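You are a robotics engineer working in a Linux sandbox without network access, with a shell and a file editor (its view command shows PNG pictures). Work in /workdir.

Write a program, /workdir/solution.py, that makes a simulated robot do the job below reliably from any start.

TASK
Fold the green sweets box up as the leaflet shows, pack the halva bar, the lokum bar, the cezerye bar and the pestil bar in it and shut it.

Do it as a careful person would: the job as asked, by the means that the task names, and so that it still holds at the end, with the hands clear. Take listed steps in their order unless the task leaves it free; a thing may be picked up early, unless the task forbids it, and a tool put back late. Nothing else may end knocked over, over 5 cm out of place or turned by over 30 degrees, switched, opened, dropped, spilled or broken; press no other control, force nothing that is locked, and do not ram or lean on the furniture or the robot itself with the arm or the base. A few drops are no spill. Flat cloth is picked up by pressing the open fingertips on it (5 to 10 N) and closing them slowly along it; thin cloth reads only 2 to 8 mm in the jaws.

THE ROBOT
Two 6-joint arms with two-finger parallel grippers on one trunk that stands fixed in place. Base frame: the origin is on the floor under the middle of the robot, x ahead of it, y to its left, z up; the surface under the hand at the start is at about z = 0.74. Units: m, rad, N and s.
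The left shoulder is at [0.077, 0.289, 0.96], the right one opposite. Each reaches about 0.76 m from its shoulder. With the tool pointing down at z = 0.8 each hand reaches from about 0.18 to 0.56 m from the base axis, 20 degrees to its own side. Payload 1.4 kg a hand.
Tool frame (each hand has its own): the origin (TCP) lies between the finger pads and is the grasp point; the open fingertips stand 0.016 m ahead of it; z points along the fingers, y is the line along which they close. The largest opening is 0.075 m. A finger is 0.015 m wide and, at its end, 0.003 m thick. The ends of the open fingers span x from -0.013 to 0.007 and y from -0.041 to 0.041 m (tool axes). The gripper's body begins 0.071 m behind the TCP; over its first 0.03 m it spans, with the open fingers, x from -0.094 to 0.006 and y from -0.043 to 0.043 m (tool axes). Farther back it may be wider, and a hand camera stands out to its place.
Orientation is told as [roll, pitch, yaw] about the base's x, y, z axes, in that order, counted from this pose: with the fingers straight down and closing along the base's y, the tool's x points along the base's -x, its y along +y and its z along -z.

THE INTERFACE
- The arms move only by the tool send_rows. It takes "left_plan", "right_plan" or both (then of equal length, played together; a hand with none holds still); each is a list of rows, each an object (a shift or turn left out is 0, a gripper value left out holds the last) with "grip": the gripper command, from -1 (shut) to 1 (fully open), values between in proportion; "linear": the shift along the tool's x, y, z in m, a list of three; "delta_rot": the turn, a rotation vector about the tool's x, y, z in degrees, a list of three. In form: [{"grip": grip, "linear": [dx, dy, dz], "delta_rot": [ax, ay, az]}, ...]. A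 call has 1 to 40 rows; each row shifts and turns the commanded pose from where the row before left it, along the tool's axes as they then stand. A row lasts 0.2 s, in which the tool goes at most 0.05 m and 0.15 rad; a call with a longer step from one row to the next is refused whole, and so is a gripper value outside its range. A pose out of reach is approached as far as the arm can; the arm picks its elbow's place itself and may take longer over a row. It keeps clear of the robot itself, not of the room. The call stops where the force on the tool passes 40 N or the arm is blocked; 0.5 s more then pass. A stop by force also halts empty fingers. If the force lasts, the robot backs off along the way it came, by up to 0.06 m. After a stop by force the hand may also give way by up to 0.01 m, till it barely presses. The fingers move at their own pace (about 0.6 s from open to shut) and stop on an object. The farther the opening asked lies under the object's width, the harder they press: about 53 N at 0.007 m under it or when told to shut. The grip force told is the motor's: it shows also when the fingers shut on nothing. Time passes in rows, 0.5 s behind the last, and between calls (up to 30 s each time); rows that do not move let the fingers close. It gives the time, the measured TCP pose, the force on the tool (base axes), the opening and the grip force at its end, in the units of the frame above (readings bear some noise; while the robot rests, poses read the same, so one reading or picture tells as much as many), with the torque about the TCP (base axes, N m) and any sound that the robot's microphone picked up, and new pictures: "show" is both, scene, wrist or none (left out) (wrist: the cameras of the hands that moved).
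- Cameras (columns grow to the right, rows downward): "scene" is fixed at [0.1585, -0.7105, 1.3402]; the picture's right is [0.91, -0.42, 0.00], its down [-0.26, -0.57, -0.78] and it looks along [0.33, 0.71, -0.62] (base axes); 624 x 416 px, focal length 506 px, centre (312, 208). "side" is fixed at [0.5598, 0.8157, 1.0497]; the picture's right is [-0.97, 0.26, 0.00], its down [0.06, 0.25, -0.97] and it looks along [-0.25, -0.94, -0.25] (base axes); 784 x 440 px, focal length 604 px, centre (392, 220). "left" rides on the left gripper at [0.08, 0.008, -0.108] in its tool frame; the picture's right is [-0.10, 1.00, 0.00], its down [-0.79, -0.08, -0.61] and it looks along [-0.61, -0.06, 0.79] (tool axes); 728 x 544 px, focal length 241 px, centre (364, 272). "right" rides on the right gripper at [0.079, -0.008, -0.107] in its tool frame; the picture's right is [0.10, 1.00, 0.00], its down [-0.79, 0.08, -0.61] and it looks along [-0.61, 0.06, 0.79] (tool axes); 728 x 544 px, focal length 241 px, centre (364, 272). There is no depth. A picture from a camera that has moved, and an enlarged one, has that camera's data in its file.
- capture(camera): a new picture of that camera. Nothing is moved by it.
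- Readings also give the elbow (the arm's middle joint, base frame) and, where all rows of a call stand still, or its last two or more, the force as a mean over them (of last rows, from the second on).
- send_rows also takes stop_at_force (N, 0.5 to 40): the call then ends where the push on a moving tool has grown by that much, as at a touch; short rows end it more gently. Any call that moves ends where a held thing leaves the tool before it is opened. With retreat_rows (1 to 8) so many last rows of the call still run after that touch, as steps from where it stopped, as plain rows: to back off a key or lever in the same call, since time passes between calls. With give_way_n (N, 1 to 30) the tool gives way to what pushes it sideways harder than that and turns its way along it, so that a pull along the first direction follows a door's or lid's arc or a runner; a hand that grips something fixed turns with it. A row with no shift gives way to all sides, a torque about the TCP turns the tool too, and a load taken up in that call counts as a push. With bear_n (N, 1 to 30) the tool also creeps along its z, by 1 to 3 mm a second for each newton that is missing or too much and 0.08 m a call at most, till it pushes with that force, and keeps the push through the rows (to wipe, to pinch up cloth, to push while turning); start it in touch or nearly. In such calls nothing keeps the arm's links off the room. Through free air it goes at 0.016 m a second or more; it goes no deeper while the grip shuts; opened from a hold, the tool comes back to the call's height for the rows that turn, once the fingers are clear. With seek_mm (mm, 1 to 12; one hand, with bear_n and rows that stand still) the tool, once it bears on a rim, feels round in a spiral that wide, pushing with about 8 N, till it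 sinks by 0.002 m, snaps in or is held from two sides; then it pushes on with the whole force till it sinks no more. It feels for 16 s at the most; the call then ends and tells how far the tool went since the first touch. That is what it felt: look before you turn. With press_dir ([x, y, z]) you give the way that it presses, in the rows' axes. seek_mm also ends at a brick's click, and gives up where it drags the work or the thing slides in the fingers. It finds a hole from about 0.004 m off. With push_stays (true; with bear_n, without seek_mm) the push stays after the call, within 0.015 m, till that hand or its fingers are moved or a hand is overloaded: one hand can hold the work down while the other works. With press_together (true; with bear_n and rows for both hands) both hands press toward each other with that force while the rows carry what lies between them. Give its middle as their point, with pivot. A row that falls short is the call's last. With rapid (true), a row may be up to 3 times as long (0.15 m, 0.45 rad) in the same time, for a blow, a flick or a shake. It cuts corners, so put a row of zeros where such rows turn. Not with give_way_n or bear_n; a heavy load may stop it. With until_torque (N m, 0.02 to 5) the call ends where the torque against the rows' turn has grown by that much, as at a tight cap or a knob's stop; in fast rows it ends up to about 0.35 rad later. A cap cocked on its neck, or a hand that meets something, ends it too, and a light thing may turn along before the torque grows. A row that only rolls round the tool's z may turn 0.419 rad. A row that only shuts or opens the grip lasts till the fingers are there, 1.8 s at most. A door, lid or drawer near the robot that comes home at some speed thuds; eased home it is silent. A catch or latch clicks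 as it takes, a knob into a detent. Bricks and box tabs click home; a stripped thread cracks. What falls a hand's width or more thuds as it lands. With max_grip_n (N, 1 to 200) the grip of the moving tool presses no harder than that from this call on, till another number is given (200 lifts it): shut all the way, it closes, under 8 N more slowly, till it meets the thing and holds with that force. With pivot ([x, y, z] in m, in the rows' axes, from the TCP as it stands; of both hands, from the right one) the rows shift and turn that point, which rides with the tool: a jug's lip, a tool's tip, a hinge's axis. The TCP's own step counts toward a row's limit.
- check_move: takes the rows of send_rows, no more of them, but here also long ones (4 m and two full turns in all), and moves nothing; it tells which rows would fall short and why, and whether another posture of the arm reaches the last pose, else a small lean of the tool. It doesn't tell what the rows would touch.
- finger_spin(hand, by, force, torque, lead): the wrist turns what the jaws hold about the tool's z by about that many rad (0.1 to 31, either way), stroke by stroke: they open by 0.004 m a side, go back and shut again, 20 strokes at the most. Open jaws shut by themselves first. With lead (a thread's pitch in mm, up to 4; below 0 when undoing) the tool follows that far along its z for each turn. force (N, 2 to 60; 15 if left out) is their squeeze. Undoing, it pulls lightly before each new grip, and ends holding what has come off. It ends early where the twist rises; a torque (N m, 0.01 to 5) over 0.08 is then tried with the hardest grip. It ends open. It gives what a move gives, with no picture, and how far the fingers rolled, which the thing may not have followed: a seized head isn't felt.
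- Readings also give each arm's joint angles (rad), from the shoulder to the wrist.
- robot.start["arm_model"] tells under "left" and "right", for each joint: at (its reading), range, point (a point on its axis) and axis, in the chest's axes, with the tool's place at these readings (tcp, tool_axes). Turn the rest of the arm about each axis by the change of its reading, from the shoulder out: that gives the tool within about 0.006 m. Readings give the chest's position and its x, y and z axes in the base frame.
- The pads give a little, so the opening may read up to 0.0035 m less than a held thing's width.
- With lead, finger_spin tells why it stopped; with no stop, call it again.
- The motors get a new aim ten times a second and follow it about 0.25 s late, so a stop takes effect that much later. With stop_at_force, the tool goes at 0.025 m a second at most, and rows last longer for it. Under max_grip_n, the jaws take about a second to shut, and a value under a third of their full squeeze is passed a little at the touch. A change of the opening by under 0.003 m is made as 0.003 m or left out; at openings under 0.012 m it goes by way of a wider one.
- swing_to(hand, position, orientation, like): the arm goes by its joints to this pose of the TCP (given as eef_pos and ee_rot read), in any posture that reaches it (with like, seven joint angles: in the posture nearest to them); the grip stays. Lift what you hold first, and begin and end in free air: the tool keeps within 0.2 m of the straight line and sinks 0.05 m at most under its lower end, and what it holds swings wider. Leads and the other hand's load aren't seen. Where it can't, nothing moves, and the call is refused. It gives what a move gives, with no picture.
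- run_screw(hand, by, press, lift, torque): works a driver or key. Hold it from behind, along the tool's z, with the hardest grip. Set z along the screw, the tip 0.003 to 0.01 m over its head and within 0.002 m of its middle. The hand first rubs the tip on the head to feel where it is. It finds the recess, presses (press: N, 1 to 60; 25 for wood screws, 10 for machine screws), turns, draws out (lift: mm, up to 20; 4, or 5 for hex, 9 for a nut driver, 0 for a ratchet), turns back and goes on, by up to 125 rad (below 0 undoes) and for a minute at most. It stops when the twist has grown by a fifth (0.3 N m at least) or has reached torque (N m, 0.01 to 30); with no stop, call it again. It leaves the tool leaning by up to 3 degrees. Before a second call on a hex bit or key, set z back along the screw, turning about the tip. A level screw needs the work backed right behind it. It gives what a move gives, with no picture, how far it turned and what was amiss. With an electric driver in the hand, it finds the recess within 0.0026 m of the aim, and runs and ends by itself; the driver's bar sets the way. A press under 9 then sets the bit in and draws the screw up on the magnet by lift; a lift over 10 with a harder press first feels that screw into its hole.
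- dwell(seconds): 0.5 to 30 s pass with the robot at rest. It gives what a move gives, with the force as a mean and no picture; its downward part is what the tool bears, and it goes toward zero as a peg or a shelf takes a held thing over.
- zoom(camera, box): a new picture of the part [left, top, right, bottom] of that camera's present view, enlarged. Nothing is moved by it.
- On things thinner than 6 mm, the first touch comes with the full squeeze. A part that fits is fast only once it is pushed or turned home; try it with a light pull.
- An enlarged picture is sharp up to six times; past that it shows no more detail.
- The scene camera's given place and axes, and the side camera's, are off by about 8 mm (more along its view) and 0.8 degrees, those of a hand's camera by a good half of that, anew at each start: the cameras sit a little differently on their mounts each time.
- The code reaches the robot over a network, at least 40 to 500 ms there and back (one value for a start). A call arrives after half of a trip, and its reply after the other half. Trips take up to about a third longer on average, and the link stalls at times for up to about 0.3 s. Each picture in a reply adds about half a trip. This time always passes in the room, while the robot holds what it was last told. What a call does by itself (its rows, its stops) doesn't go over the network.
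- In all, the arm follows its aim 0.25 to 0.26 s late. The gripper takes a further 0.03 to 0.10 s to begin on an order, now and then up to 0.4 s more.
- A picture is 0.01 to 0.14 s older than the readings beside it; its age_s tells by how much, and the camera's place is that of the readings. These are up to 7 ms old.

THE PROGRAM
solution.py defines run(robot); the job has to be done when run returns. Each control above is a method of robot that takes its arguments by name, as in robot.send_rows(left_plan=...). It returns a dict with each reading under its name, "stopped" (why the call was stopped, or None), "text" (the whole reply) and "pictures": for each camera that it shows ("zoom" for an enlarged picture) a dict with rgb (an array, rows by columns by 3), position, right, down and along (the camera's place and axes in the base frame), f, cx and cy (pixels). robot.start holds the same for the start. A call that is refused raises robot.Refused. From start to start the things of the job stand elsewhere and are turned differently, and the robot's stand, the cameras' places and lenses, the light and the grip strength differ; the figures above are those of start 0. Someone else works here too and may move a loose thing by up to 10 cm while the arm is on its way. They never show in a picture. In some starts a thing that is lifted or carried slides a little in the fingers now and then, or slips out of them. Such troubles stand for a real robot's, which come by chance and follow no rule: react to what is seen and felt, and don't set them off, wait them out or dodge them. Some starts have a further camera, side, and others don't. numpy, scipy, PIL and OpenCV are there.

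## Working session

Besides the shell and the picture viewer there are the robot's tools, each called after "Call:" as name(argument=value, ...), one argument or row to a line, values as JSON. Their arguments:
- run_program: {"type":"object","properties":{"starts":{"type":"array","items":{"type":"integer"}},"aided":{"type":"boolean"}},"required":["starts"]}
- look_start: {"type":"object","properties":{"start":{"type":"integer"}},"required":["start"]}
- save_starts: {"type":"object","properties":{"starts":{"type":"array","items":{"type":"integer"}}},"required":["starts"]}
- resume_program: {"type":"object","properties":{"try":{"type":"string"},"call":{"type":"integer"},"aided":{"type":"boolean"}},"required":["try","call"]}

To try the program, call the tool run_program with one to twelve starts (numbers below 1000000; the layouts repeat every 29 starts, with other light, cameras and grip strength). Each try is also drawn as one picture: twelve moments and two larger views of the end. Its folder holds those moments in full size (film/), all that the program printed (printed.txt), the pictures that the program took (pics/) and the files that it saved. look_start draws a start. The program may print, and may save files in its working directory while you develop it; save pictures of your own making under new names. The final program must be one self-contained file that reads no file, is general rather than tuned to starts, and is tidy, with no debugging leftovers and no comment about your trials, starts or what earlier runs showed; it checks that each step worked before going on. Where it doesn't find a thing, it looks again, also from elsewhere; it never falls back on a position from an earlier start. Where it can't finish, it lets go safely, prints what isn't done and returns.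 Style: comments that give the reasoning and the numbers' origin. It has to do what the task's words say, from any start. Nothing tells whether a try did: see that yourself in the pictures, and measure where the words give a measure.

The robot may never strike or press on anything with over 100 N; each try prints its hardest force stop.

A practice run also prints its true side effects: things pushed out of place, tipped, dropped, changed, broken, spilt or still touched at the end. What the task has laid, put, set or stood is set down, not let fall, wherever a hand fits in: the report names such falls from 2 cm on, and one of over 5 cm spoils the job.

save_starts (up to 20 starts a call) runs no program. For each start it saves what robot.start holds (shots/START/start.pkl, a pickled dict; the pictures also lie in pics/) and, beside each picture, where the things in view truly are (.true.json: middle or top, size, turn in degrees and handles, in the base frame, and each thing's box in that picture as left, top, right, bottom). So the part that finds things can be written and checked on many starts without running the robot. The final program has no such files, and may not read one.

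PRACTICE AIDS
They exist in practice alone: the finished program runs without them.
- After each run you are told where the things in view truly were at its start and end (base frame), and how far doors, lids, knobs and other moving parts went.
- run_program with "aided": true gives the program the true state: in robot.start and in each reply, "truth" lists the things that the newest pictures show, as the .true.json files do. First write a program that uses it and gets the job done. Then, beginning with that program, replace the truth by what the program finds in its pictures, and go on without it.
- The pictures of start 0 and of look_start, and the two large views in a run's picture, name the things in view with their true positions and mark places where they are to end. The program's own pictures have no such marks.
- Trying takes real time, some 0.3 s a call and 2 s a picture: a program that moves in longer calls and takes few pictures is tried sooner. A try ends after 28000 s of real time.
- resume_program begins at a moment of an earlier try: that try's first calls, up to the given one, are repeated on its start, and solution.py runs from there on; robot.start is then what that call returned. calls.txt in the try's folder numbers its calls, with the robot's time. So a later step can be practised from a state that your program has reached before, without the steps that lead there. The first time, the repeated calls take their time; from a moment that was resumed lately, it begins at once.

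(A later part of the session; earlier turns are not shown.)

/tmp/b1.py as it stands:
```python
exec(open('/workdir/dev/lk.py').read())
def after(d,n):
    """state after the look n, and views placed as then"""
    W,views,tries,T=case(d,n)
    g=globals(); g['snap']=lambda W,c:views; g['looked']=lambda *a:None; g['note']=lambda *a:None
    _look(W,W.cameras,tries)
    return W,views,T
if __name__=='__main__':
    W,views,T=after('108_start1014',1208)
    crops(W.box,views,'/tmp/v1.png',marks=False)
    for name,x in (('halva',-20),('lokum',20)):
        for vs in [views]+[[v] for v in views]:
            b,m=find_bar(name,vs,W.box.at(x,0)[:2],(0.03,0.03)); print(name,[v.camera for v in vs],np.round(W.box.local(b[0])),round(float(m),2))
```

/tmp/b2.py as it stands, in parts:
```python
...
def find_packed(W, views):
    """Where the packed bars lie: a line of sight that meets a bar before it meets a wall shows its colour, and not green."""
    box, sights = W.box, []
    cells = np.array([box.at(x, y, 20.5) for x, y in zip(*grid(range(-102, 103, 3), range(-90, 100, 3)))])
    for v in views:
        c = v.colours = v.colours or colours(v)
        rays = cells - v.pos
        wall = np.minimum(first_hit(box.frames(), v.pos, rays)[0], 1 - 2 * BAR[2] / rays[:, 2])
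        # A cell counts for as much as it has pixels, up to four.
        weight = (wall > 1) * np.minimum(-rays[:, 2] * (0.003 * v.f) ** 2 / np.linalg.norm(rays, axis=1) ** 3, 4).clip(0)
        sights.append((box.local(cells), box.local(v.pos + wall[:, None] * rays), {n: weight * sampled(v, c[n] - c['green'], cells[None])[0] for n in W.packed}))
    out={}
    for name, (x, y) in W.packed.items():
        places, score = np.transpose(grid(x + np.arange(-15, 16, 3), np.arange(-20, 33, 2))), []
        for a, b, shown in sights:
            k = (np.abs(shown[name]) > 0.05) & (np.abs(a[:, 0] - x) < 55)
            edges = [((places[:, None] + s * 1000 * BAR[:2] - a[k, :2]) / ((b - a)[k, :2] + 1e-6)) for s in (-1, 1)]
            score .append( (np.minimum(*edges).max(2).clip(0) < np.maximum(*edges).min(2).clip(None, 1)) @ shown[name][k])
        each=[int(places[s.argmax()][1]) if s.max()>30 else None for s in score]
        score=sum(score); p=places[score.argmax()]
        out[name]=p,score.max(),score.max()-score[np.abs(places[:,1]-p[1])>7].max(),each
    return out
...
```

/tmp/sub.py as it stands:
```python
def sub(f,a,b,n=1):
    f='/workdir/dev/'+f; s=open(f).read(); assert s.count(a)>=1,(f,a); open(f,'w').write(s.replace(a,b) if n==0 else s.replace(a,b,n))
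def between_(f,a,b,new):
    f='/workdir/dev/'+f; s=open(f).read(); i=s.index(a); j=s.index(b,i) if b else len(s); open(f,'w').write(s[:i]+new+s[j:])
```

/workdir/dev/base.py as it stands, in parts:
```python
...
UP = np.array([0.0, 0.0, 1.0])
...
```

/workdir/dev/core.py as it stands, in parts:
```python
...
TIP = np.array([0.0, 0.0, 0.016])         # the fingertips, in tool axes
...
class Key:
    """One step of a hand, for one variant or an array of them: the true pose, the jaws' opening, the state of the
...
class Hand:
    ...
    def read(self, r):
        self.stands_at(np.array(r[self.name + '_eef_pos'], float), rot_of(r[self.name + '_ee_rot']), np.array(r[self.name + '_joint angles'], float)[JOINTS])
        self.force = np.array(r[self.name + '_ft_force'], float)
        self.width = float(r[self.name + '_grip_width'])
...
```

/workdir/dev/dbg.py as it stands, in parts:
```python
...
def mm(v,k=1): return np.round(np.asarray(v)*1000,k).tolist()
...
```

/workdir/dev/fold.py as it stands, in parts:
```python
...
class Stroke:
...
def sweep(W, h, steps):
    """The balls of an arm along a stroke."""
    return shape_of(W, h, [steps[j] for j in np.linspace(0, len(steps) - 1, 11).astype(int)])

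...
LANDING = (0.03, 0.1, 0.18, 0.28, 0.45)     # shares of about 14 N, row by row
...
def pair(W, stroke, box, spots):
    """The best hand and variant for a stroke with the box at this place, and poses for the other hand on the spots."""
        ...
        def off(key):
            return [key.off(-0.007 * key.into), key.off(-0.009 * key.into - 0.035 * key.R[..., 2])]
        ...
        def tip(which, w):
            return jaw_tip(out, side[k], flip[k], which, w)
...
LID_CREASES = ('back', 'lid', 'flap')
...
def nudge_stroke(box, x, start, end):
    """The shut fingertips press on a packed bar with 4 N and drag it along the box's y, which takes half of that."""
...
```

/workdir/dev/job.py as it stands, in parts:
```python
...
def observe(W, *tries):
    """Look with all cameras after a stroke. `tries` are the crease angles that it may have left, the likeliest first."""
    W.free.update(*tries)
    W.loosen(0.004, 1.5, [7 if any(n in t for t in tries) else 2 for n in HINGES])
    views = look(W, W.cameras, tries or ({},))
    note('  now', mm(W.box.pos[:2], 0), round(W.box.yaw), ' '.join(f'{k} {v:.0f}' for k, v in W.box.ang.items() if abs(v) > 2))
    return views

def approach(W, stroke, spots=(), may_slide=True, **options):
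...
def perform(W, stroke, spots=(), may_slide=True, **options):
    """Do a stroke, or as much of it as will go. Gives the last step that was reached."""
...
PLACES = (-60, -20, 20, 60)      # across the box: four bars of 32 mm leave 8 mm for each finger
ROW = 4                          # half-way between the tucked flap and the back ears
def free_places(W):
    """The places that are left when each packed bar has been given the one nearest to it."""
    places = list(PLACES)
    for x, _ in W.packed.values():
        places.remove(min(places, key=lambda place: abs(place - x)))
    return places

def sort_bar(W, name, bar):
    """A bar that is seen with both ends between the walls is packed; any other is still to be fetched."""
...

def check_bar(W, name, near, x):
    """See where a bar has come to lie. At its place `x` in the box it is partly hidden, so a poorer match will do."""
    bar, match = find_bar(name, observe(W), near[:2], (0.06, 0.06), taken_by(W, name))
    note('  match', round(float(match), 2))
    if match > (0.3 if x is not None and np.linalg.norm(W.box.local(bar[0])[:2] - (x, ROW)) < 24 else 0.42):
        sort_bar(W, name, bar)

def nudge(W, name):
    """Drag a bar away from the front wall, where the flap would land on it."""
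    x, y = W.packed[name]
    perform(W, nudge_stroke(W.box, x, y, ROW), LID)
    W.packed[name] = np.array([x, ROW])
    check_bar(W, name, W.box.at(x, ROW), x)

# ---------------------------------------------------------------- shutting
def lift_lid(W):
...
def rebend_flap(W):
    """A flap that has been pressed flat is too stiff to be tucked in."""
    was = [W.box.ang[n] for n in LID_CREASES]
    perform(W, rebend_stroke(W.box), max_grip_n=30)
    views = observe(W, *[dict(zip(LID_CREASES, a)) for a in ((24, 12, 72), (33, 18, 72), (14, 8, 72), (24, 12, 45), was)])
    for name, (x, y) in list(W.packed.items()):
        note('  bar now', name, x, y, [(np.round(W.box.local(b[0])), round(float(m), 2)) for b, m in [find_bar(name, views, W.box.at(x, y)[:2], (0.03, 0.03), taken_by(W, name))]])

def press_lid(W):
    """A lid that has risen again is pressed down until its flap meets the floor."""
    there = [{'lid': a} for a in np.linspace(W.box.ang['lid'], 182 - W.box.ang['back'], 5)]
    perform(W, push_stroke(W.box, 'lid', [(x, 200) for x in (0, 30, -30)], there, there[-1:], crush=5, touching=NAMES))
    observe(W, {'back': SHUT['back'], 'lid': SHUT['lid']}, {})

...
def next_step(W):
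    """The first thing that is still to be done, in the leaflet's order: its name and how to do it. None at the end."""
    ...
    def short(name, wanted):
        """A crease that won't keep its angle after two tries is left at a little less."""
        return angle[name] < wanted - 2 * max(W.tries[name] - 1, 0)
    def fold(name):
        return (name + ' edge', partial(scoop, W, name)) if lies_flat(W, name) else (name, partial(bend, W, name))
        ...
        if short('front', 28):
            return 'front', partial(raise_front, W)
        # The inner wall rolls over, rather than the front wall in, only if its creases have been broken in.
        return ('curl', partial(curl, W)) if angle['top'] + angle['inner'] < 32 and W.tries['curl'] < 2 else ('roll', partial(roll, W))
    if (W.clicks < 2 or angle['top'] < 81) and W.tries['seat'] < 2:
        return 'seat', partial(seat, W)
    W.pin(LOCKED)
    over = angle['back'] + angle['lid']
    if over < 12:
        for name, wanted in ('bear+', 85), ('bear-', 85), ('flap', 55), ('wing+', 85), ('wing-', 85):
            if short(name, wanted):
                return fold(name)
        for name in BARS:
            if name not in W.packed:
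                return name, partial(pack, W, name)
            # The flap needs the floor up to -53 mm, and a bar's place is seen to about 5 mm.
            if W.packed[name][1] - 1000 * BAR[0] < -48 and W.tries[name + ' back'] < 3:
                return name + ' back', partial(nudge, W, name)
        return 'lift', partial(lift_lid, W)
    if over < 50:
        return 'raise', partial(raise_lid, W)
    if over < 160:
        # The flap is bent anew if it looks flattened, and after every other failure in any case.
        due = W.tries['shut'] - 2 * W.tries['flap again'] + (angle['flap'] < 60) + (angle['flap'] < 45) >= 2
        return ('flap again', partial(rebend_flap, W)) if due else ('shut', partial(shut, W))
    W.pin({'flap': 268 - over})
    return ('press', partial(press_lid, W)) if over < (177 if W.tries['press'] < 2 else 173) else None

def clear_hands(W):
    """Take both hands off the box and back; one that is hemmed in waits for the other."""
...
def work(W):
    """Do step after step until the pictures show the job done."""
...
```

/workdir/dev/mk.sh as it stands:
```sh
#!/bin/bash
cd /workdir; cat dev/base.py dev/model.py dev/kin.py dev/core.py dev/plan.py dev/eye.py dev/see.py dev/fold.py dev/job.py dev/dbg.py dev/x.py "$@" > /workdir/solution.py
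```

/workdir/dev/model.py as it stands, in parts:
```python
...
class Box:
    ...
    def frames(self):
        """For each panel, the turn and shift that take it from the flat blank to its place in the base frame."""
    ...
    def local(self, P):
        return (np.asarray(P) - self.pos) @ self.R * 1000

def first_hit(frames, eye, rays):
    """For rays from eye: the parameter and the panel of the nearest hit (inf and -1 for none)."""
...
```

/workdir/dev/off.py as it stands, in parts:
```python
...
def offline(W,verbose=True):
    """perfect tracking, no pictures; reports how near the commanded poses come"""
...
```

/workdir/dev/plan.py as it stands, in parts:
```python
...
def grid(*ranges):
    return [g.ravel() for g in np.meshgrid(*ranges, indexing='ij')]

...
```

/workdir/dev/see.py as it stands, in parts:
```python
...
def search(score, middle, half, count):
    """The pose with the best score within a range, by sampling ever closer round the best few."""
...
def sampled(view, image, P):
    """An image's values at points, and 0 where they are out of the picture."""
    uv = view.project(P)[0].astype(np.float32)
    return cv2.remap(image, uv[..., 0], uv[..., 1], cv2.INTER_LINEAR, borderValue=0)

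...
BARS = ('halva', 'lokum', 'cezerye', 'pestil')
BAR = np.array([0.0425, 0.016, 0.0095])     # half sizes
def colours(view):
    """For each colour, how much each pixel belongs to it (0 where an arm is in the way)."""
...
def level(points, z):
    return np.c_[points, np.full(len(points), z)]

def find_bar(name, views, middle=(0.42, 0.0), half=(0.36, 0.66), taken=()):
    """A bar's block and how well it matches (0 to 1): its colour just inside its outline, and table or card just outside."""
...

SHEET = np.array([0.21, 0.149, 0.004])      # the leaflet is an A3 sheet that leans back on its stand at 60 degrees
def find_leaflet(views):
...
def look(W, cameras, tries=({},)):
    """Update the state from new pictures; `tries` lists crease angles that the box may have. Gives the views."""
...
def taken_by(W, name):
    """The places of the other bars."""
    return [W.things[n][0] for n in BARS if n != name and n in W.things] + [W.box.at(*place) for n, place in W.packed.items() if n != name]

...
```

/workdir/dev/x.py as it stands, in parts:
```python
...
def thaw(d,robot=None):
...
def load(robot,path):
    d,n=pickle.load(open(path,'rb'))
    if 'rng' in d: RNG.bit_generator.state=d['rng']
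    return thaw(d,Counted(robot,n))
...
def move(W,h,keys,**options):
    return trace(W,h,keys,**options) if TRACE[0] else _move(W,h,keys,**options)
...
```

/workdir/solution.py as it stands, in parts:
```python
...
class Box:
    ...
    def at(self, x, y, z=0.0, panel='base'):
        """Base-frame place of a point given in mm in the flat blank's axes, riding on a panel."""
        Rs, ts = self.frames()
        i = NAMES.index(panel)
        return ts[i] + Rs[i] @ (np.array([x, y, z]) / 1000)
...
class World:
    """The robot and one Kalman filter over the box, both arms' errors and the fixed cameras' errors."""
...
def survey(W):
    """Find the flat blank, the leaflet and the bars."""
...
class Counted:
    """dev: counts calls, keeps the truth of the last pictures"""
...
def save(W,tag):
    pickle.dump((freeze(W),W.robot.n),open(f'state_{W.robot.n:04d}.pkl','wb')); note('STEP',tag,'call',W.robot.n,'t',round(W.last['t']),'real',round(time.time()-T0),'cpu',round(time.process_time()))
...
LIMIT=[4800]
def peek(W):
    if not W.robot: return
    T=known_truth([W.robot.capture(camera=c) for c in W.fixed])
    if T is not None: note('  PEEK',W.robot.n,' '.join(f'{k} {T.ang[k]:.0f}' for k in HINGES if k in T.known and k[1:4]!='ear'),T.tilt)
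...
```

View /tmp/v1.png

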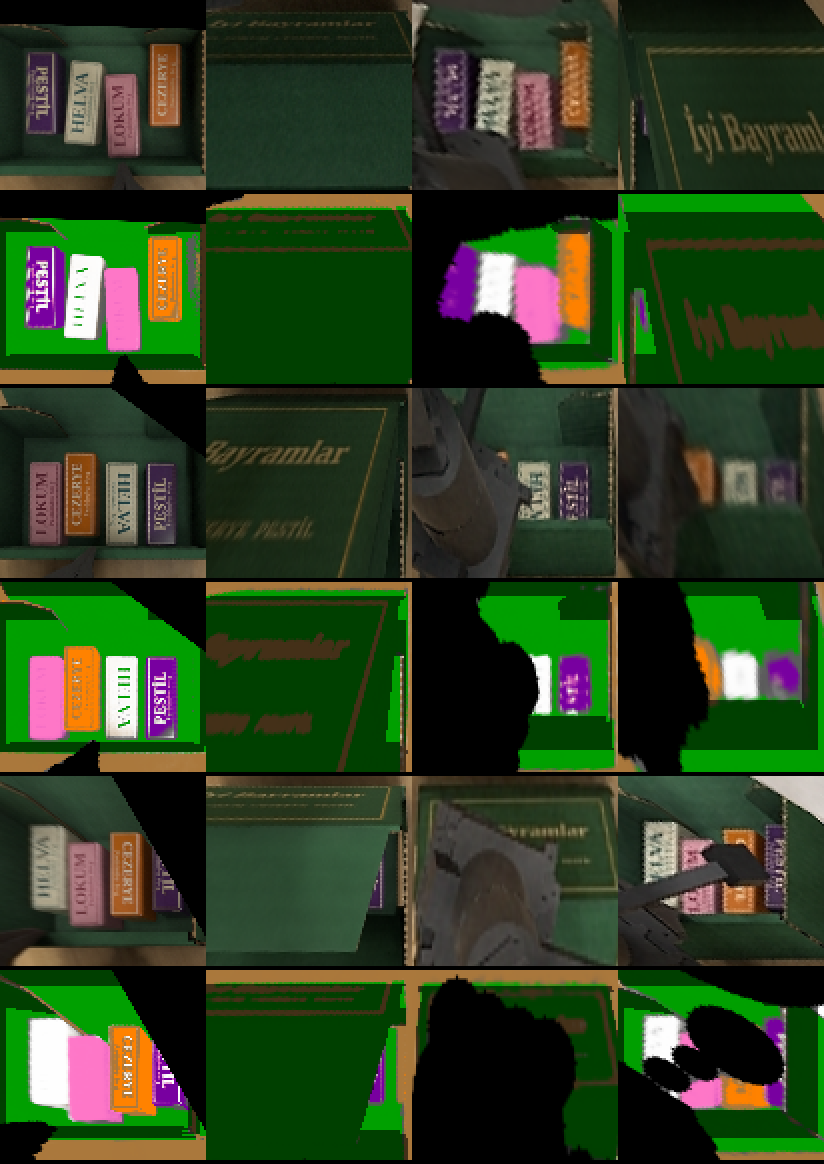

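```bash
cd /workdir; sed -i 's/s \* 1000 \* BAR\[:2\] - a/s * 1000 * BAR[1::-1] - a/' /tmp/b2.py; export OMP_NUM_THREADS=1 OPENBLAS_NUM_THREADS=1; (python3 /tmp/b2.py 1014 1008 1005 1002 1011 1017 > /tmp/b2a.txt &  python3 /tmp/b2.py 1024 1015 1016 1018 1020 1022 > /tmp/b2b.txt; wait); cat /tmp/b2a.txt /tmp/b2b.txt | cut -c1-175
```

```text
1014 ["  TRUE BARS {'halva ': [-24.0, -0.0, 10.0], 'lokum ': [19.0, -14.0, 10.0], 'cezery': [63.0, 19.0, 10.0], 'pestil': [-181.0, 260.0, 7.0]}"]
  lift #1 1379 hal -18,-2 1376/160 -,-2,-2,-8 | lok 24,-14 1691/154 -,-14,-14,-16 | cez 64,16 1369/157 8,18,16,8 | pes -62,4 376/73 2,-,10,2 1.1
  raise #1 1421 hal -24,-2 1126/231 -2,-,2,- | lok 18,-14 1360/225 -14,-,-14,- | cez 61,16 856/79 16,-,20,- | pes -62,8 1042/203 8,-,10,- 1.0
  shut #1 1485 hal -21,-2 1261/63 -2,-,4,- | lok 18,-14 1289/118 -14,-,-4,- | cez 61,20 1153/43 22,-,16,- | pes -65,10 803/70 10,-,10,- 1.0
  raise #2 1573 hal -24,-2 1288/247 -2,-,0,- | lok 18,-14 1448/235 -14,-,-14,- | cez 61,8 947/184 8,-,8,- | pes -62,-2 1164/191 -2,4,2,-2 0.9
1008 ["  TRUE BARS {'halva ': [24.0, 6.0, 11.0], 'lokum ': [-57.0, 4.0, 11.0], 'cezery': [22.0, 309.0, 7.0], 'pestil': [-181.0, 291.0, 7.0]}"]
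  lift #1 1027 hal 19,4 1620/263 -,4,4,6 | lok -62,8 518/26 -,-,6,10 | cez -26,-4 672/59 -,-4,-4,0 | pes 60,-6 956/155 -6,-6,-6,- 0.9
  raise #1 1079 hal 19,-18 1584/161 -18,-,-16,-14 | lok -56,-18 1318/99 -18,-,-14,-12 | cez -23,-6 1345/223 -6,-,-6,-6 | pes 57,-18 860/144 -18,-,-18,- 0.9
  raise #2 1188 hal 19,-16 1024/193 -18,-,-14,-12 | lok -56,-14 1186/212 -14,-,-,- | cez -23,-6 986/177 -6,-,-,- | pes 57,-16 986/186 -18,-,-18,-18 1.0
  shut #1 1254 hal 16,-16 1033/190 -16,-20,-18,-10 | lok -59,-14 696/85 -14,-,-,-14 | cez -26,-4 819/38 -4,-,-6,2 | pes 57,-16 658/160 -18,-12,-,-14 1.0
1005 ["  TRUE BARS {'halva ': [23.0, 9.0, 10.0], 'lokum ': [-17.0, 9.0, 10.0], 'cezery': [114.0, -280.0, 7.0], 'pestil': [309.0, -221.0, 7.0]}"]
  lift #1 1117 hal 25,-16 1699/341 -16,-,-18,-10 | lok -16,-16 2096/520 -16,-18,-16,-14 | cez 56,-16 872/258 -16,-,-14,- | pes -62,-16 138/100 -,-,-16,-12 1.0
  lift #2 1156 hal 25,-18 826/88 -,-18,-,- | lok -16,-18 885/68 -,-18,-,- | cez 59,-18 90/18 -,-18,-,- | pes -62,-16 826/114 -,-16,26,- 1.0
  raise #1 1225 hal 25,-18 963/118 -,-18,-,- | lok -16,-16 1396/268 -,-18,-18,- | cez 56,-18 704/120 -,-18,-,- | pes -65,-16 1048/190 -16,-18,-14,- 1.0
  shut #1 1289 hal 28,-18 654/70 -,-18,-18,- | lok -16,-14 825/130 -,-14,-,- | cez 59,-14 427/89 -,-14,-,- | pes -65,-14 689/128 -,-14,-14,- 1.0
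  shut #2 1377 hal 25,-18 666/53 -,-16,-18,- | lok -16,-16 807/82 -,-14,-18,- | cez 56,-14 335/75 -,-14,-,- | pes -62,-14 543/112 -,-14,-16,- 0.9
1002 []
  lift #1 1716 hal -62,6 1013/29 -20,6,-,8 | lok -24,-16 679/132 -20,-16,-18,-14 | cez 13,0 846/104 0,-,0,2 | pes 54,14 735/83 10,14,12,- 1.0
  raise #1 1759 hal -62,8 1504/178 6,8,-,8 | lok -24,-14 1957/148 -14,-20,-,-8 | cez 13,-2 1470/126 0,-2,-,4 | pes 54,10 989/114 10,8,12,12 1.0
  shut #1 1820 hal -62,10 904/63 10,-,-,8 | lok -24,-14 1097/101 -14,-,-,-14 | cez 10,2 1079/146 2,2,-,4 | pes 54,14 1412/185 14,14,24,14 1.0
  raise #2 1912 hal -62,-12 682/93 -12,-,-,-12 | lok -24,-16 1142/124 -18,-,-,-10 | cez 13,-2 760/106 -2,-,-,4 | pes 57,-10 768/78 -14,-2,-20,-10 0.9
1011 ["  TRUE BARS {'halva ': [62.0, 4.0, 10.0], 'lokum ': [23.0, 8.0, 10.0], 'cezery': [-23.0, 14.0, 10.0], 'pestil': [-82.0, -301.0, 7.0]}"]
  lift #1 1483 hal 64,10 1082/68 8,10,-,- | lok 25,10 1411/152 8,10,-,- | cez -23,12 408/80 -,12,-,- | pes -65,6 1206/144 8,4,4,- 0.9
  raise #1 1521 hal 64,10 457/76 -,10,-,- | lok 25,14 1509/108 14,14,-,- | cez -23,12 1257/62 12,12,-,- | pes -65,6 971/80 -,6,6,12 0.9
  shut #1 1581 hal 64,10 582/30 -,10,-,12 | lok 25,14 1120/24 -,14,-,16 | cez -20,16 1072/73 -,16,14,20 | pes -62,8 1000/106 8,8,4,12 1.0
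  shut #2 1657 hal 46,-20 0/0 -,-,-,- | lok 7,-20 0/0 -,-,-,- | cez -41,-20 0/0 -,-,-,- | pes -71,-20 0/0 -,-,-,- 1.0
1017 []
  lift #1 1278 hal 64,2 2196/373 2,-,4,2 | lok 25,-6 2131/252 -6,-,-4,-6 | cez -14,2 1762/246 2,-,4,2 | pes -54,8 628/140 8,-,10,- 1.0
  raise #1 1321 hal 64,2 1428/89 2,-,4,-2 | lok 28,-10 1031/72 -12,-,-,-10 | cez -11,2 585/42 2,-,-,-2 | pes -57,12 56/1 -,-,-,8 1.0
  shut #1 1336 hal 61,0 1629/128 -2,0,0,-2 | lok 25,-8 1779/188 -8,-4,-4,-10 | cez -14,2 1323/155 2,4,20,-2 | pes -57,10 989/65 8,10,20,8 1.0
  raise #2 1374 hal 61,2 1284/117 -,0,-,2 | lok 28,-8 1599/158 -,-8,-,-10 | cez -14,2 1233/159 -,2,-,-2 | pes -57,10 921/122 -,10,20,8 1.0
  shut #2 1433 hal 64,2 1089/57 -,2,-,- | lok 28,-8 1289/124 -,-8,-,-10 | cez -14,4 1667/201 6,0,-,-2 | pes -57,10 1129/152 12,8,-,8 1.0
1024 []
  lift #1 1418 hal -59,12 2352/256 10,12,10,14 | lok -24,-6 2976/273 -6,-6,-10,-2 | cez 19,4 1756/228 2,4,0,10 | pes 59,12 1088/68 12,8,4,14 1.1
  raise #1 1454 hal -59,10 1630/151 10,-,-,14 | lok -24,-4 1717/143 -6,-,-,-2 | cez 19,4 1179/186 4,-,-,10 | pes 59,12 647/102 12,10,-,14 1.0
  shut #1 1531 hal -71,-20 0/0 -,-,-,- | lok -39,-20 0/0 -,-,-,- | cez 7,-20 0/0 -,-,-,- | pes 62,24 0/1 -,-,-,- 1.0
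1015 ["  TRUE BARS {'halva ': [62.0, 11.0, 10.0], 'lokum ': [26.0, 12.0, 10.0], 'cezery': [-13.0, -277.0, 7.0], 'pestil': [134.0, -207.0, 7.0]}"]
  lift #1 1119 hal 61,12 1750/94 8,-20,12,16 | lok 24,10 2194/207 10,10,12,10 | cez -16,10 1117/171 6,6,12,12 | pes -57,4 743/107 -,4,8,6 1.0
  raise #1 1161 hal 61,10 1804/332 10,8,10,- | lok 27,10 1994/360 10,8,12,- | cez -16,8 1317/280 10,8,8,- | pes -57,6 1340/177 4,2,6,10 0.9
  shut #1 1226 hal 61,10 1132/66 -,10,8,10 | lok 27,10 1797/105 -,10,10,12 | cez -13,10 1381/146 -,10,10,12 | pes -57,8 1276/163 8,6,6,6 0.9
  raise #2 1315 hal 64,-8 843/174 -,-8,-8,- | lok 24,10 1854/191 -,14,10,-4 | cez -16,10 1156/122 -,10,6,- | pes -60,-6 985/160 -8,-8,-6,-2 0.9
1016 ["  TRUE BARS {'halva ': [64.0, 2.0, 10.0], 'lokum ': [25.0, 19.0, 10.0], 'cezery': [-84.0, -191.0, 7.0], 'pestil': [90.0, -255.0, 7.0]}"]
  lift #1 1044 hal 66,2 1583/129 2,0,-2,- | lok 26,18 2570/242 16,20,14,- | cez -19,2 1613/162 2,2,0,- | pes -60,2 831/70 -,2,-14,- 0.9
  raise #1 1078 hal 66,0 760/66 -,0,-,- | lok 26,20 1279/131 -,20,-,- | cez -19,4 890/93 -,4,-,- | pes -60,2 893/90 -,2,2,- 1.0
  shut #1 1141 hal 66,-2 291/18 -,-2,-,- | lok 26,20 896/7 -,20,-,- | cez -19,0 927/48 -,0,-,- | pes -60,4 1105/138 4,0,-,- 1.0
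  raise #2 1232 hal 66,0 1082/73 0,0,-,- | lok 23,18 1784/83 14,18,16,- | cez -19,0 1702/144 0,0,0,- | pes -60,2 1278/120 2,0,2,- 1.0
1018 ["  TRUE BARS {'halva ': [21.0, 6.0, 10.0], 'lokum ': [-19.0, 13.0, 10.0], 'cezery': [-24.0, -284.0, 7.0], 'pestil': [163.0, -141.0, 7.0]}"]
  lift #1 1229 hal 16,0 455/15 0,26,-2,- | lok -18,14 1579/57 10,14,8,32 | cez 61,-4 1384/87 -4,12,-6,28 | pes -61,2 1177/90 4,0,4,30 1.0
  raise #1 1269 hal 19,4 1084/112 -,4,-,- | lok -15,14 1178/56 -,14,-,- | cez 61,-2 696/97 -,2,-,4 | pes -61,2 976/135 2,4,4,- 1.0
  shut #1 1332 hal 16,8 1590/118 8,4,-,- | lok -18,14 1870/142 14,12,-,- | cez 61,0 1529/150 -2,0,-,0 | pes -61,4 1277/132 4,4,4,- 0.9
  raise #2 1416 hal 16,4 2266/224 4,4,4,- | lok -18,10 2620/235 12,10,10,- | cez 58,-4 1890/208 -4,-2,-8,4 | pes -61,-4 1275/168 -4,-6,-2,- 1.0
1020 ["  TRUE BARS {'halva ': [21.0, 2.0, 10.0], 'lokum ': [-20.0, 14.0, 10.0], 'cezery': [-181.0, -273.0, 7.0], 'pestil': [37.0, -234.0, 7.0]}"]
  lift #1 1205 hal 15,-2 330/68 -6,-4,-,-2 | lok -18,10 1067/68 -,6,-,10 | cez 59,6 1650/74 4,10,8,2 | pes -59,6 1171/81 8,6,-,4 1.0
  raise #1 1247 hal 15,4 1533/277 -,2,4,2 | lok -18,14 1898/266 14,14,16,12 | cez 59,8 1278/167 -,8,8,- | pes -59,10 1690/161 -6,10,12,8 0.9
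  shut #1 1314 hal 15,2 1403/216 2,0,4,- | lok -18,14 1546/195 14,14,14,- | cez 56,8 1316/190 8,6,8,- | pes -59,8 1461/243 8,6,8,4 1.0
  raise #2 1398 hal 15,2 2677/347 -2,2,8,2 | lok -18,14 3143/288 10,14,16,12 | cez 62,-8 2357/321 -10,-6,-2,-8 | pes -59,-6 1526/137 -8,-6,-4,-8 1.0
1022 []
  lift #1 1249 hal 62,-6 1739/118 -8,-6,-,-6 | lok -19,6 1231/48 4,16,12,4 | cez 17,4 750/91 4,24,4,-2 | pes -59,0 1232/101 2,0,4,2 0.9
  raise #1 1290 hal 62,-6 1745/136 -4,-6,-,- | lok -16,6 1730/66 -16,10,-,4 | cez 20,4 1297/88 -18,4,-,- | pes -59,-2 1013/95 -6,0,24,2 0.9
  shut #1 1351 hal 62,-4 721/147 -4,-6,-,- | lok -16,10 1095/78 -,10,-,6 | cez 20,8 738/70 -,4,-,- | pes -59,2 886/94 -,0,24,2 1.0
  shut #2 1424 hal 62,-6 580/45 -,-6,-,- | lok -16,6 963/38 -,6,-,6 | cez 20,4 568/46 -,4,-,- | pes -59,0 745/62 -,0,-,-2 1.0
```

```bash
cd /workdir; cp -r dev dev_old_0104; grep -n "def at" -B2 -A8 dev/model.py; grep -n "HOLD" dev/*.py | grep -v "^dev/[eft][0-9]" | cut -c1-170; cat > /tmp/ed.py <<'E'
exec(open('/tmp/sub.py').read())
sub('see.py','SHEET = np.array(','''def find_packed(box, views, name, x):
    """Where a bar lies in the box near `x` (mm), its score there, and the most that the pixels of its colour could score.
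    A line of sight that meets the bar before it meets a wall has to show that colour, and not green."""
    across, along = grid(x + np.arange(-54, 55, 3), range(-90, 100, 3))
    cells = box.pos + level(np.c_[across, along], 20.5) @ box.R.T / 1000
    places, score, most = np.transpose(grid(x + np.arange(-15, 16, 3), range(-20, 33, 2))), 0, 0
    for v in views:
        c = v.colours = v.colours or colours(v)
        rays = cells - v.pos
        end = np.minimum(first_hit(box.frames(), v.pos, rays)[0], 1 - 2 * BAR[2] / rays[:, 2])
        # A cell counts for as much as it has pixels, up to four.
        weight = (end > 1) * np.clip(-rays[:, 2] * (0.003 * v.f) ** 2 / np.linalg.norm(rays, axis=1) ** 3, 0, 4)
        own, green = (weight * sampled(v, c[n], cells[None])[0] for n in (name, 'green'))
        k = own + green > 0.05
        a, b = box.local(cells[k])[:, :2], box.local(v.pos + end[k, None] * rays[k])[:, :2]
        faces = [(places[:, None] + s * 1000 * BAR[1::-1] - a) / (b - a + 1e-6) for s in (-1, 1)]
        score = score + (np.minimum(*faces).max(2).clip(0) < np.maximum(*faces).min(2).clip(None, 1)) @ (own - green)[k]
        most += own.sum()
    return places[score.argmax()], score.max(), most

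SHEET = np.array(''')
E
python3 /tmp/ed.py
cat > /tmp/b4.py <<'E'
exec(open('/tmp/b1.py').read().split("if __name__")[0])
import re,time
for d in sys.argv[1:]:
    L=open(f'/workdir/runs/{d}/log.txt').read(); out=[]
    for seg in L.split('STEP ')[1:]:
        m=re.search(r'PACK (\w+) (-?\d+) ',seg); n=re.findall(r'look (\d+) lrs',seg)
        if m and '  match' in seg:
            W,views,T=after(d,int(n[-1])); t=time.time()
            p,s,most=find_packed(W.box,views,m[1],int(m[2]))
            ab=[round(float(find_packed(W.box,views,q,x)[1])) for q in BARS if q!=m[1] and q not in W.packed for x in free_places(W) if x!=int(m[2])][:1]
            out.append(f'{m[1][:3]} {p[0]-int(m[2])},{p[1]} {s:.0f} {s/most:.2f} {ab}')
    print(d,' | '.join(out))
E
export OMP_NUM_THREADS=1 OPENBLAS_NUM_THREADS=1; (python3 /tmp/b4.py 108_start10{14,08,05,02,11,17} > /tmp/b2a.txt &  python3 /tmp/b4.py 108_start10{24,15,16,18,20,22} > /tmp/b2b.txt; wait); cat /tmp/b2a.txt /tmp/b2b.txt | cut -c1-175
```

```text
93-            ts.append(ts[j] + Rs[j] @ (p['pivot'] - Q @ p['pivot']))
94-        return np.array(Rs), np.array(ts)
95:    def at(self, x, y, z=0.0, panel='base'):
96-        """Base-frame place of a point given in mm in the flat blank's axes, riding on a panel."""
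97-        Rs, ts = self.frames()
98-        i = NAMES.index(panel)
99-        return ts[i] + Rs[i] @ (np.array([x, y, z]) / 1000)
100-    def local(self, P):
101-        return (np.asarray(P) - self.pos) @ self.R * 1000
102-
103-def first_hit(frames, eye, rays):
dev/fold.py:161:    move(W, h, [Key(p + 0.004 * UP, R)] + [Key(p, R, loads=[(-u * HOLD * UP, TIP)]) for u in (*LANDING, 0.7, 1)])
dev/fold.py:164:HOLD = 14.0     # N: with this the table's friction takes the few newtons with which the other hand pushes
dev/fold.py:179:        poses = press_poses(W, other(h), [box.at(*s) for s in spots], states, sweep(W, h, steps), HOLD)
108_start1014 hal 6,-4 2133 0.92 [-1614] | lok -3,-18 1432 0.94 [-1131] | cez 3,6 1192 0.96 [-1298] | pes -3,8 1252 0.94 []
108_start1008 hal 3,6 1897 0.86 [-2176] | lok 3,-8 1959 0.97 [-1179] | cez -3,-4 2236 0.97 [-1747] | pes 0,-2 1569 0.97 []
108_start1005 hal 0,8 2375 0.88 [-2760] | lok 3,-8 2219 0.97 [-2107] | cez -3,4 1191 0.95 [-1700] | pes -3,4 1140 0.94 []
108_start1002 hal 0,6 1976 0.89 [-1573] | lok 0,-18 1705 0.98 [-1384] | cez -3,2 1534 0.96 [-1602] | pes -6,10 1266 0.86 []
108_start1011 hal 0,4 1945 0.90 [-1804] | lok 0,-10 2190 0.96 [-1700] | cez -3,0 1960 0.97 [-1153] | pes -3,6 1430 0.97 []
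108_start1017 hal -3,2 2541 0.88 [-2136] | lok 0,-8 2927 0.98 [-1881] | cez 0,4 2331 0.94 [-1327] | pes 3,8 1527 0.98 []
108_start1024 hal 3,12 1416 0.87 [-1318] | lok -3,-6 1968 0.95 [-1567] | cez 3,4 1641 0.97 [-965] | pes 0,8 1285 0.98 []
108_start1015 hal 0,12 2292 0.89 [-2181] | lok 0,-10 2376 0.99 [-1998] | cez 0,10 1672 0.93 [-1478] | pes 3,6 1396 0.92 []
108_start1016 hal -3,2 1825 0.92 [-2251] | lok 0,-8 1849 0.98 [-2106] | cez -3,2 1292 0.91 [-1072] | pes 0,4 1273 0.98 []
108_start1018 hal -3,6 2317 0.91 [-2158] | lok 0,-8 2011 0.99 [-1452] | cez 0,0 1467 0.93 [-1677] | pes 0,6 1232 0.84 []
108_start1020 hal -3,2 2504 0.93 [-2528] | lok 0,-12 2163 0.98 [-1857] | cez 0,6 827 0.84 [-1399] | pes 0,8 1420 0.90 []
108_start1022 hal 3,-6 1032 0.84 [-1583] | lok -3,8 2413 0.98 [-1440] | cez -3,4 1441 0.96 [-1034] | pes 0,2 1109 0.89 []
```

```bash
cd /workdir; cat > /tmp/ed.py <<'E'
exec(open('/tmp/sub.py').read())
sub('job.py','''    views = look(W, W.cameras, tries or ({},))
''','''    views = look(W, W.cameras, tries or ({},))
    for name, (x, _) in W.packed.items():
        seen_packed(W, views, name, x)
''')
sub('job.py',"for k, v in W.box.ang.items() if abs(v) > 2))","for k, v in W.box.ang.items() if abs(v) > 2), *[f'{n[0]}{p[1]:.0f}' for n, p in W.packed.items()])")
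sub('see.py','def find_packed(box, views, name, x):','def seen_packed(W, views, name, x):')
sub('see.py','''    """Where a bar lies in the box near `x` (mm), its score there, and the most that the pixels of its colour could score.
    A line of sight that meets the bar before it meets a wall has to show that colour, and not green."""
    across, along = grid(x + np.arange(-54, 55, 3), range(-90, 100, 3))
''','''    """Whether a bar is seen lying along the box near `x` (mm); if so, its place is kept.
    A line of sight that meets the bar before it meets a wall has to show the bar's colour, and not green."""
    box, (across, along) = W.box, grid(x + np.arange(-54, 55, 3), range(-90, 100, 3))
''')
sub('see.py','''    return places[score.argmax()], score.max(), most
''','''    # The place has to account for most of that colour in the box.
    found = score.max() > 0.65 * most + 50
    if found:
        W.packed[name] = places[score.argmax()]
    return found
''')
between_('job.py','def check_bar(','# ---------------------------------------------------------------- shutting','''def check_bar(W, name, near, x):
    """See where a bar has come to lie: at its place `x` in the box, if it was to go there, or somewhere `near` a point."""
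    views = observe(W)
    if x is None or not seen_packed(W, views, name, x):
        bar, match = find_bar(name, views, near[:2], (0.06, 0.06), taken_by(W, name))
        note('  match', round(float(match), 2))
        if match > 0.42:
            sort_bar(W, name, bar)

def nudge(W, name):
    """Drag a bar away from the front wall, where the flap would land on it."""
    perform(W, nudge_stroke(W.box, *W.packed[name], ROW))
    observe(W)

''')
sub('job.py','ROW = 4 ','ROW = 6 ')
between_('job.py','    views = observe(W, *[dict(zip(LID_CREASES','def press_lid','''    observe(W, *[dict(zip(LID_CREASES, a)) for a in ((24, 12, 72), (33, 18, 72), (14, 8, 72), (24, 12, 45), was)])

''')
between_('job.py','    if over < 12:\n        for name, wanted','    if over < 50:','''    for name, wanted in ('bear+', 85), ('bear-', 85), ('flap', 55), ('wing+', 85), ('wing-', 85):
        if over < 12 and short(name, wanted):
            return fold(name)
    for name in BARS:
        if name not in W.packed:
            return name, partial(pack, W, name)
        # The flap needs the floor up to -53 mm. Bars may slide forward while the lid is worked, so this is checked to the last.
        if over < 160 and W.packed[name][1] - 1000 * BAR[0] < -49 and W.tries[name + ' back'] < 3 + W.tries['shut']:
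            return name + ' back', partial(nudge, W, name)
    if over < 12:
        return 'lift', partial(lift_lid, W)
''')
sub('fold.py','''    move(W, h, [Key(p + 0.004 * UP, R)] + [Key(p, R, loads=[(-u * HOLD * UP, TIP)]) for u in (*LANDING, 0.7, 1)])
    W.hands[h].holds = True

HOLD = 14.0     # N: with this the table's friction takes the few newtons with which the other hand pushes
''','''    move(W, h, [Key(p + 0.004 * UP, R)] + [Key(p, R, loads=[(-u * hold_force(W) * UP, TIP)]) for u in (*LANDING, 0.7, 1)])
    W.hands[h].holds = True

def hold_force(W):
    """Enough for the table's friction to take the few newtons with which the other hand pushes. The full box is
    heavier, and is held by its rim, where more force would only help it to tip."""
    return 9.0 if len(W.packed) == len(BARS) else 14.0

''')
sub('fold.py','sweep(W, h, steps), HOLD)','sweep(W, h, steps), hold_force(W))')
E
python3 /tmp/ed.py; cat /tmp/sub.py; sed -n '/^    W.pin(LOCKED)/,/^def clear_hands/p' dev/job.py; cat /tmp/o1.py
cat > /tmp/b5.py <<'E'
exec(open('/workdir/dev/off.py').read())
import re
note=lambda *a:None
for d in sys.argv[1:]:
    L=open(f'/workdir/runs/{d}/log.txt').read(); out=[]
    for nm in 'raise #1','shut #1','shut #2':
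        m=re.search('STEP '+nm+r' call (\d+)',L)
        if not m: continue
        W=thaw(pickle.load(open(f'/workdir/runs/{d}/state_{int(m[1]):04d}.pkl','rb'))[0])
        out.append(f"{nm} {W.box.ang['back']:.0f}+{W.box.ang['lid']:.0f}: "+' '.join(f'{pair(W,nudge_stroke(W.box,x,-16,ROW),W.box,())[0]:.1f}' for x in PLACES))
    print(d,' | '.join(out))
E
export OMP_NUM_THREADS=1 OPENBLAS_NUM_THREADS=1; (python3 /tmp/b5.py 108_start10{14,08,05,02,11,17} > /tmp/b2a.txt &  python3 /tmp/b5.py 108_start10{24,15,16,18,20,22} > /tmp/b2b.txt; wait); cat /tmp/b2a.txt /tmp/b2b.txt | cut -c1-175
```

```text
def sub(f,a,b,n=1):
    f='/workdir/dev/'+f; s=open(f).read(); assert s.count(a)>=1,(f,a); open(f,'w').write(s.replace(a,b) if n==0 else s.replace(a,b,n))
def between_(f,a,b,new):
    f='/workdir/dev/'+f; s=open(f).read(); i=s.index(a); j=s.index(b,i) if b else len(s); open(f,'w').write(s[:i]+new+s[j:])
    W.pin(LOCKED)
    over = angle['back'] + angle['lid']
    for name, wanted in ('bear+', 85), ('bear-', 85), ('flap', 55), ('wing+', 85), ('wing-', 85):
        if over < 12 and short(name, wanted):
            return fold(name)
    for name in BARS:
        if name not in W.packed:
            return name, partial(pack, W, name)
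        # The flap needs the floor up to -53 mm. Bars may slide forward while the lid is worked, so this is checked to the last.
        if over < 160 and W.packed[name][1] - 1000 * BAR[0] < -49 and W.tries[name + ' back'] < 3 + W.tries['shut']:
            return name + ' back', partial(nudge, W, name)
    if over < 12:
        return 'lift', partial(lift_lid, W)
    if over < 50:
        return 'raise', partial(raise_lid, W)
    if over < 160:
        # The flap is bent anew if it looks flattened, and after every other failure in any case.
        due = W.tries['shut'] - 2 * W.tries['flap again'] + (angle['flap'] < 60) + (angle['flap'] < 45) >= 2
        return ('flap again', partial(rebend_flap, W)) if due else ('shut', partial(shut, W))
    W.pin({'flap': 268 - over})
    return ('press', partial(press_lid, W)) if over < (177 if W.tries['press'] < 2 else 173) else None

def clear_hands(W):
exec(open('/workdir/dev/off.py').read())
import glob,time
note=lambda *a:None
for d in sorted(glob.glob('/workdir/runs/10[01]_start*')):
    m=re.search(r'STEP shut #1 call (\d+)',open(d+'/log.txt').read())
    if not m: continue
    W=thaw(pickle.load(open(f'{d}/state_{int(m[1]):04d}.pkl','rb'))[0])
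    b0=W.box; t=time.time()
    W.box=b0.with_(dict(back=53,lid=50,flap=45))
    st=rebend_stroke(W.box); r=pair(W,st,W.box,RIM); r0=pair(W,st,W.box,())
    W.box=b0.with_(dict(back=0,lid=0)); n=[round(pair(W,nudge_stroke(W.box,x,-10,4),W.box,LID)[0],2) for x in (-60,60)]
    print(d[-12:],mm(b0.pos[:2],0),round(b0.yaw),'bound',(st.bound>0.5).sum(),'rebend',round(r[0],2),r[1],r[2],'alone',round(r0[0],2),r0[1],'nudge',n,round(time.time()-t),flush=True)
108_start1014 raise #1 23+1: 1.1 1.1 1.1 1.2 | shut #1 51+16: 1.1 1.1 1.1 1.1 | shut #2 25+31: 1.1 1.1 1.1 1.1
108_start1008 raise #1 16+3: 1.1 1.2 1.2 1.2 | shut #1 46+20: 1.1 1.2 1.2 1.2 | shut #2 53+45: 1.0 1.0 1.1 1.1
108_start1005 raise #1 22+1: 1.2 1.2 1.2 1.2 | shut #1 47+21: 1.2 1.2 1.2 1.1 | shut #2 54+48: 1.0 1.0 1.0 1.0
108_start1002 raise #1 23+0: 1.1 1.2 1.2 1.2 | shut #1 48+22: 1.1 1.2 1.1 1.1 | shut #2 28+30: 1.1 1.2 1.2 1.2
108_start1011 raise #1 17+3: 1.2 1.2 1.2 1.1 | shut #1 46+22: 1.2 1.2 1.1 1.1 | shut #2 55+47: 1.0 1.0 1.0 1.0
108_start1017 raise #1 18+1: 1.2 1.2 1.2 1.2 | shut #1 43+8: 1.0 1.1 1.2 1.2 | shut #2 49+18: 1.1 1.1 1.1 1.1
108_start1024 raise #1 15+6: 1.1 1.1 1.2 1.2 | shut #1 50+16: 1.1 1.1 1.2 1.2
108_start1015 raise #1 20+4: 1.2 1.2 1.2 1.1 | shut #1 47+22: 1.2 1.2 1.2 1.1 | shut #2 34+26: 1.2 1.2 1.2 1.1
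108_start1016 raise #1 20+5: 1.2 1.2 1.2 1.1 | shut #1 50+17: 1.2 1.2 1.1 1.1 | shut #2 36+22: 1.2 1.2 1.2 1.1
108_start1018 raise #1 22+3: 1.2 1.2 1.2 1.2 | shut #1 48+19: 1.2 1.2 1.2 1.1 | shut #2 33+30: 1.2 1.2 1.2 1.2
108_start1020 raise #1 21+4: 1.2 1.2 1.2 1.2 | shut #1 47+21: 1.2 1.2 1.2 1.1 | shut #2 26+29: 1.2 1.2 1.2 1.2
108_start1022 raise #1 22+6: 1.2 1.2 1.2 1.1 | shut #1 49+21: 1.2 1.2 1.2 1.1 | shut #2 54+46: 1.0 1.0 1.0 1.0
```

```bash
cd /workdir; cat > /tmp/ed.py <<'E'
exec(open('/tmp/sub.py').read())
sub('job.py','        if over < 12 and short(name, wanted):','        if (over < 12 or not W.packed) and short(name, wanted):')
E
python3 /tmp/ed.py
cat > dev/sab2.py <<'E'
MOST_TRIES=7; LIMIT[0]=4800
_put,_pack=put_stroke,pack
def pack(W,name):
    global put_stroke
    if name=='cezerye':
        put_stroke=lambda box,spot,turn=0.0:_put(box,(spot[0],-10,11) if spot[1]==ROW else spot,turn)
        W.tries['cezerye back']=3
    try: _pack(W,name)
    finally: put_stroke=_put
_raise=raise_lid
def raise_lid(W):
    if W.tries['raise']==1: W.tries['cezerye back']=0
    _raise(W)
def run2(robot):
    W=World(Counted(robot))
    try:
        survey(W); work(W); note('DONE')
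    except Trouble as e: note('GIVE UP',e)
    clear_hands(W); save(W,'end'); peek(W); print({k:v for k,v in W.tries.items() if v>1 or 'back' in k})
E
python3 dev/build.py; cp solution.py final_b.py; cat /tmp/o2.py; cat > /tmp/b6.py <<'E'
exec(open('/tmp/b1.py').read().split("if __name__")[0])
W,views,T=after('108_start1008',1188); look=lambda *a:views; note=print
import time; t=time.time(); observe(W); print(W.packed,time.time()-t,next_step(W)[0])
del W.packed['halva']; check_bar(W,'halva',W.box.at(20,0),20); print(W.packed)
offline(W); look=lambda *a:views
nudge(W,'halva'); print(W.stat)
E
python3 /tmp/b6.py; dev/mk.sh dev/sab2.py; python3 -m py_compile solution.py
```

```text
unused: ['_', '__init__', 'run']
2670 lines
exec(open('/workdir/dev/off.py').read())
exec(open('/workdir/dev/sab.py').read())
print(shot_truth(3)[-3:])
d='/workdir/runs/101_start116'
m=re.search(r'STEP shut #1 call (\d+)',open(d+'/log.txt').read())
W=offline(thaw(pickle.load(open(f'{d}/state_{int(m[1]):04d}.pkl','rb'))[0]))
W.packed={n:np.array([x,-9.]) for n,x in W.packed.items()}
def look(W,cams,tries=({},)): W.box=W.box.with_(tries[0]); return []
def find_bar(name,views,mid,*a): return block([*mid,.75],BAR,W.box.R@Rz(90)),0.7
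b0=W.box
SAB['flap']=1; shut(W); print(next_step(W)); clear_hands(W)
W.box=b0; shut(W); print(next_step(W)); press_lid(W); clear_hands(W)
W.box=b0.with_(dict(back=53,lid=50,flap=50)); s=next_step(W); print(s[0]); s[1](); print(next_step(W)[0]); clear_hands(W)
W.box=b0.with_({'back':0,'lid':0,'wing+':90,'wing-':90,'bear+':90,'bear-':90}); s=next_step(W); print(s[0]); _nudge(W,'halva'); print(W.packed,next_step(W)[0])
W.box=W.box.with_({'flap':0}); scoop(W,'flap'); print(W.stat)
  now [424.0, 124.0] 176 front 89 top 91 inner 89 back 46 lid 20 flap 71 side+ 89 fear+ 90 bear+ 89 wing+ 89 side- 90 fear- 90 bear- 90 wing- 95 h-18 l-14 c-4 p-18
{'halva': array([ 18.7479459, -18.       ]), 'lokum': array([-56.40972146, -14.        ]), 'cezerye': array([-26.14048685,  -4.        ]), 'pestil': array([ 59.63790624, -18.        ])} 0.3728642463684082 halva back
  now [424.0, 124.0] 176 front 89 top 90 inner 89 back 46 lid 20 flap 71 side+ 90 fear+ 90 bear+ 89 wing+ 89 side- 90 fear- 90 bear- 90 wing- 95 l-14 c-4 p-18
{'lokum': array([-56.40972146, -14.        ]), 'cezerye': array([-26.14048685,  -4.        ]), 'pestil': array([ 59.63790624, -18.        ]), 'halva': array([ 20, -18])}
READY left 179 1.19
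  now [424.0, 124.0] 176 front 89 top 90 inner 89 back 46 lid 20 flap 71 side+ 90 fear+ 90 bear+ 89 wing+ 89 side- 90 fear- 90 bear- 90 wing- 95 l-14 c-4 p-18 h-18
{'calls': 10, 'rows': 56, 'looks': 0, 'arm': np.float64(0.13168546689437904), 'trunk': np.float64(0.10030718211613708)}
```

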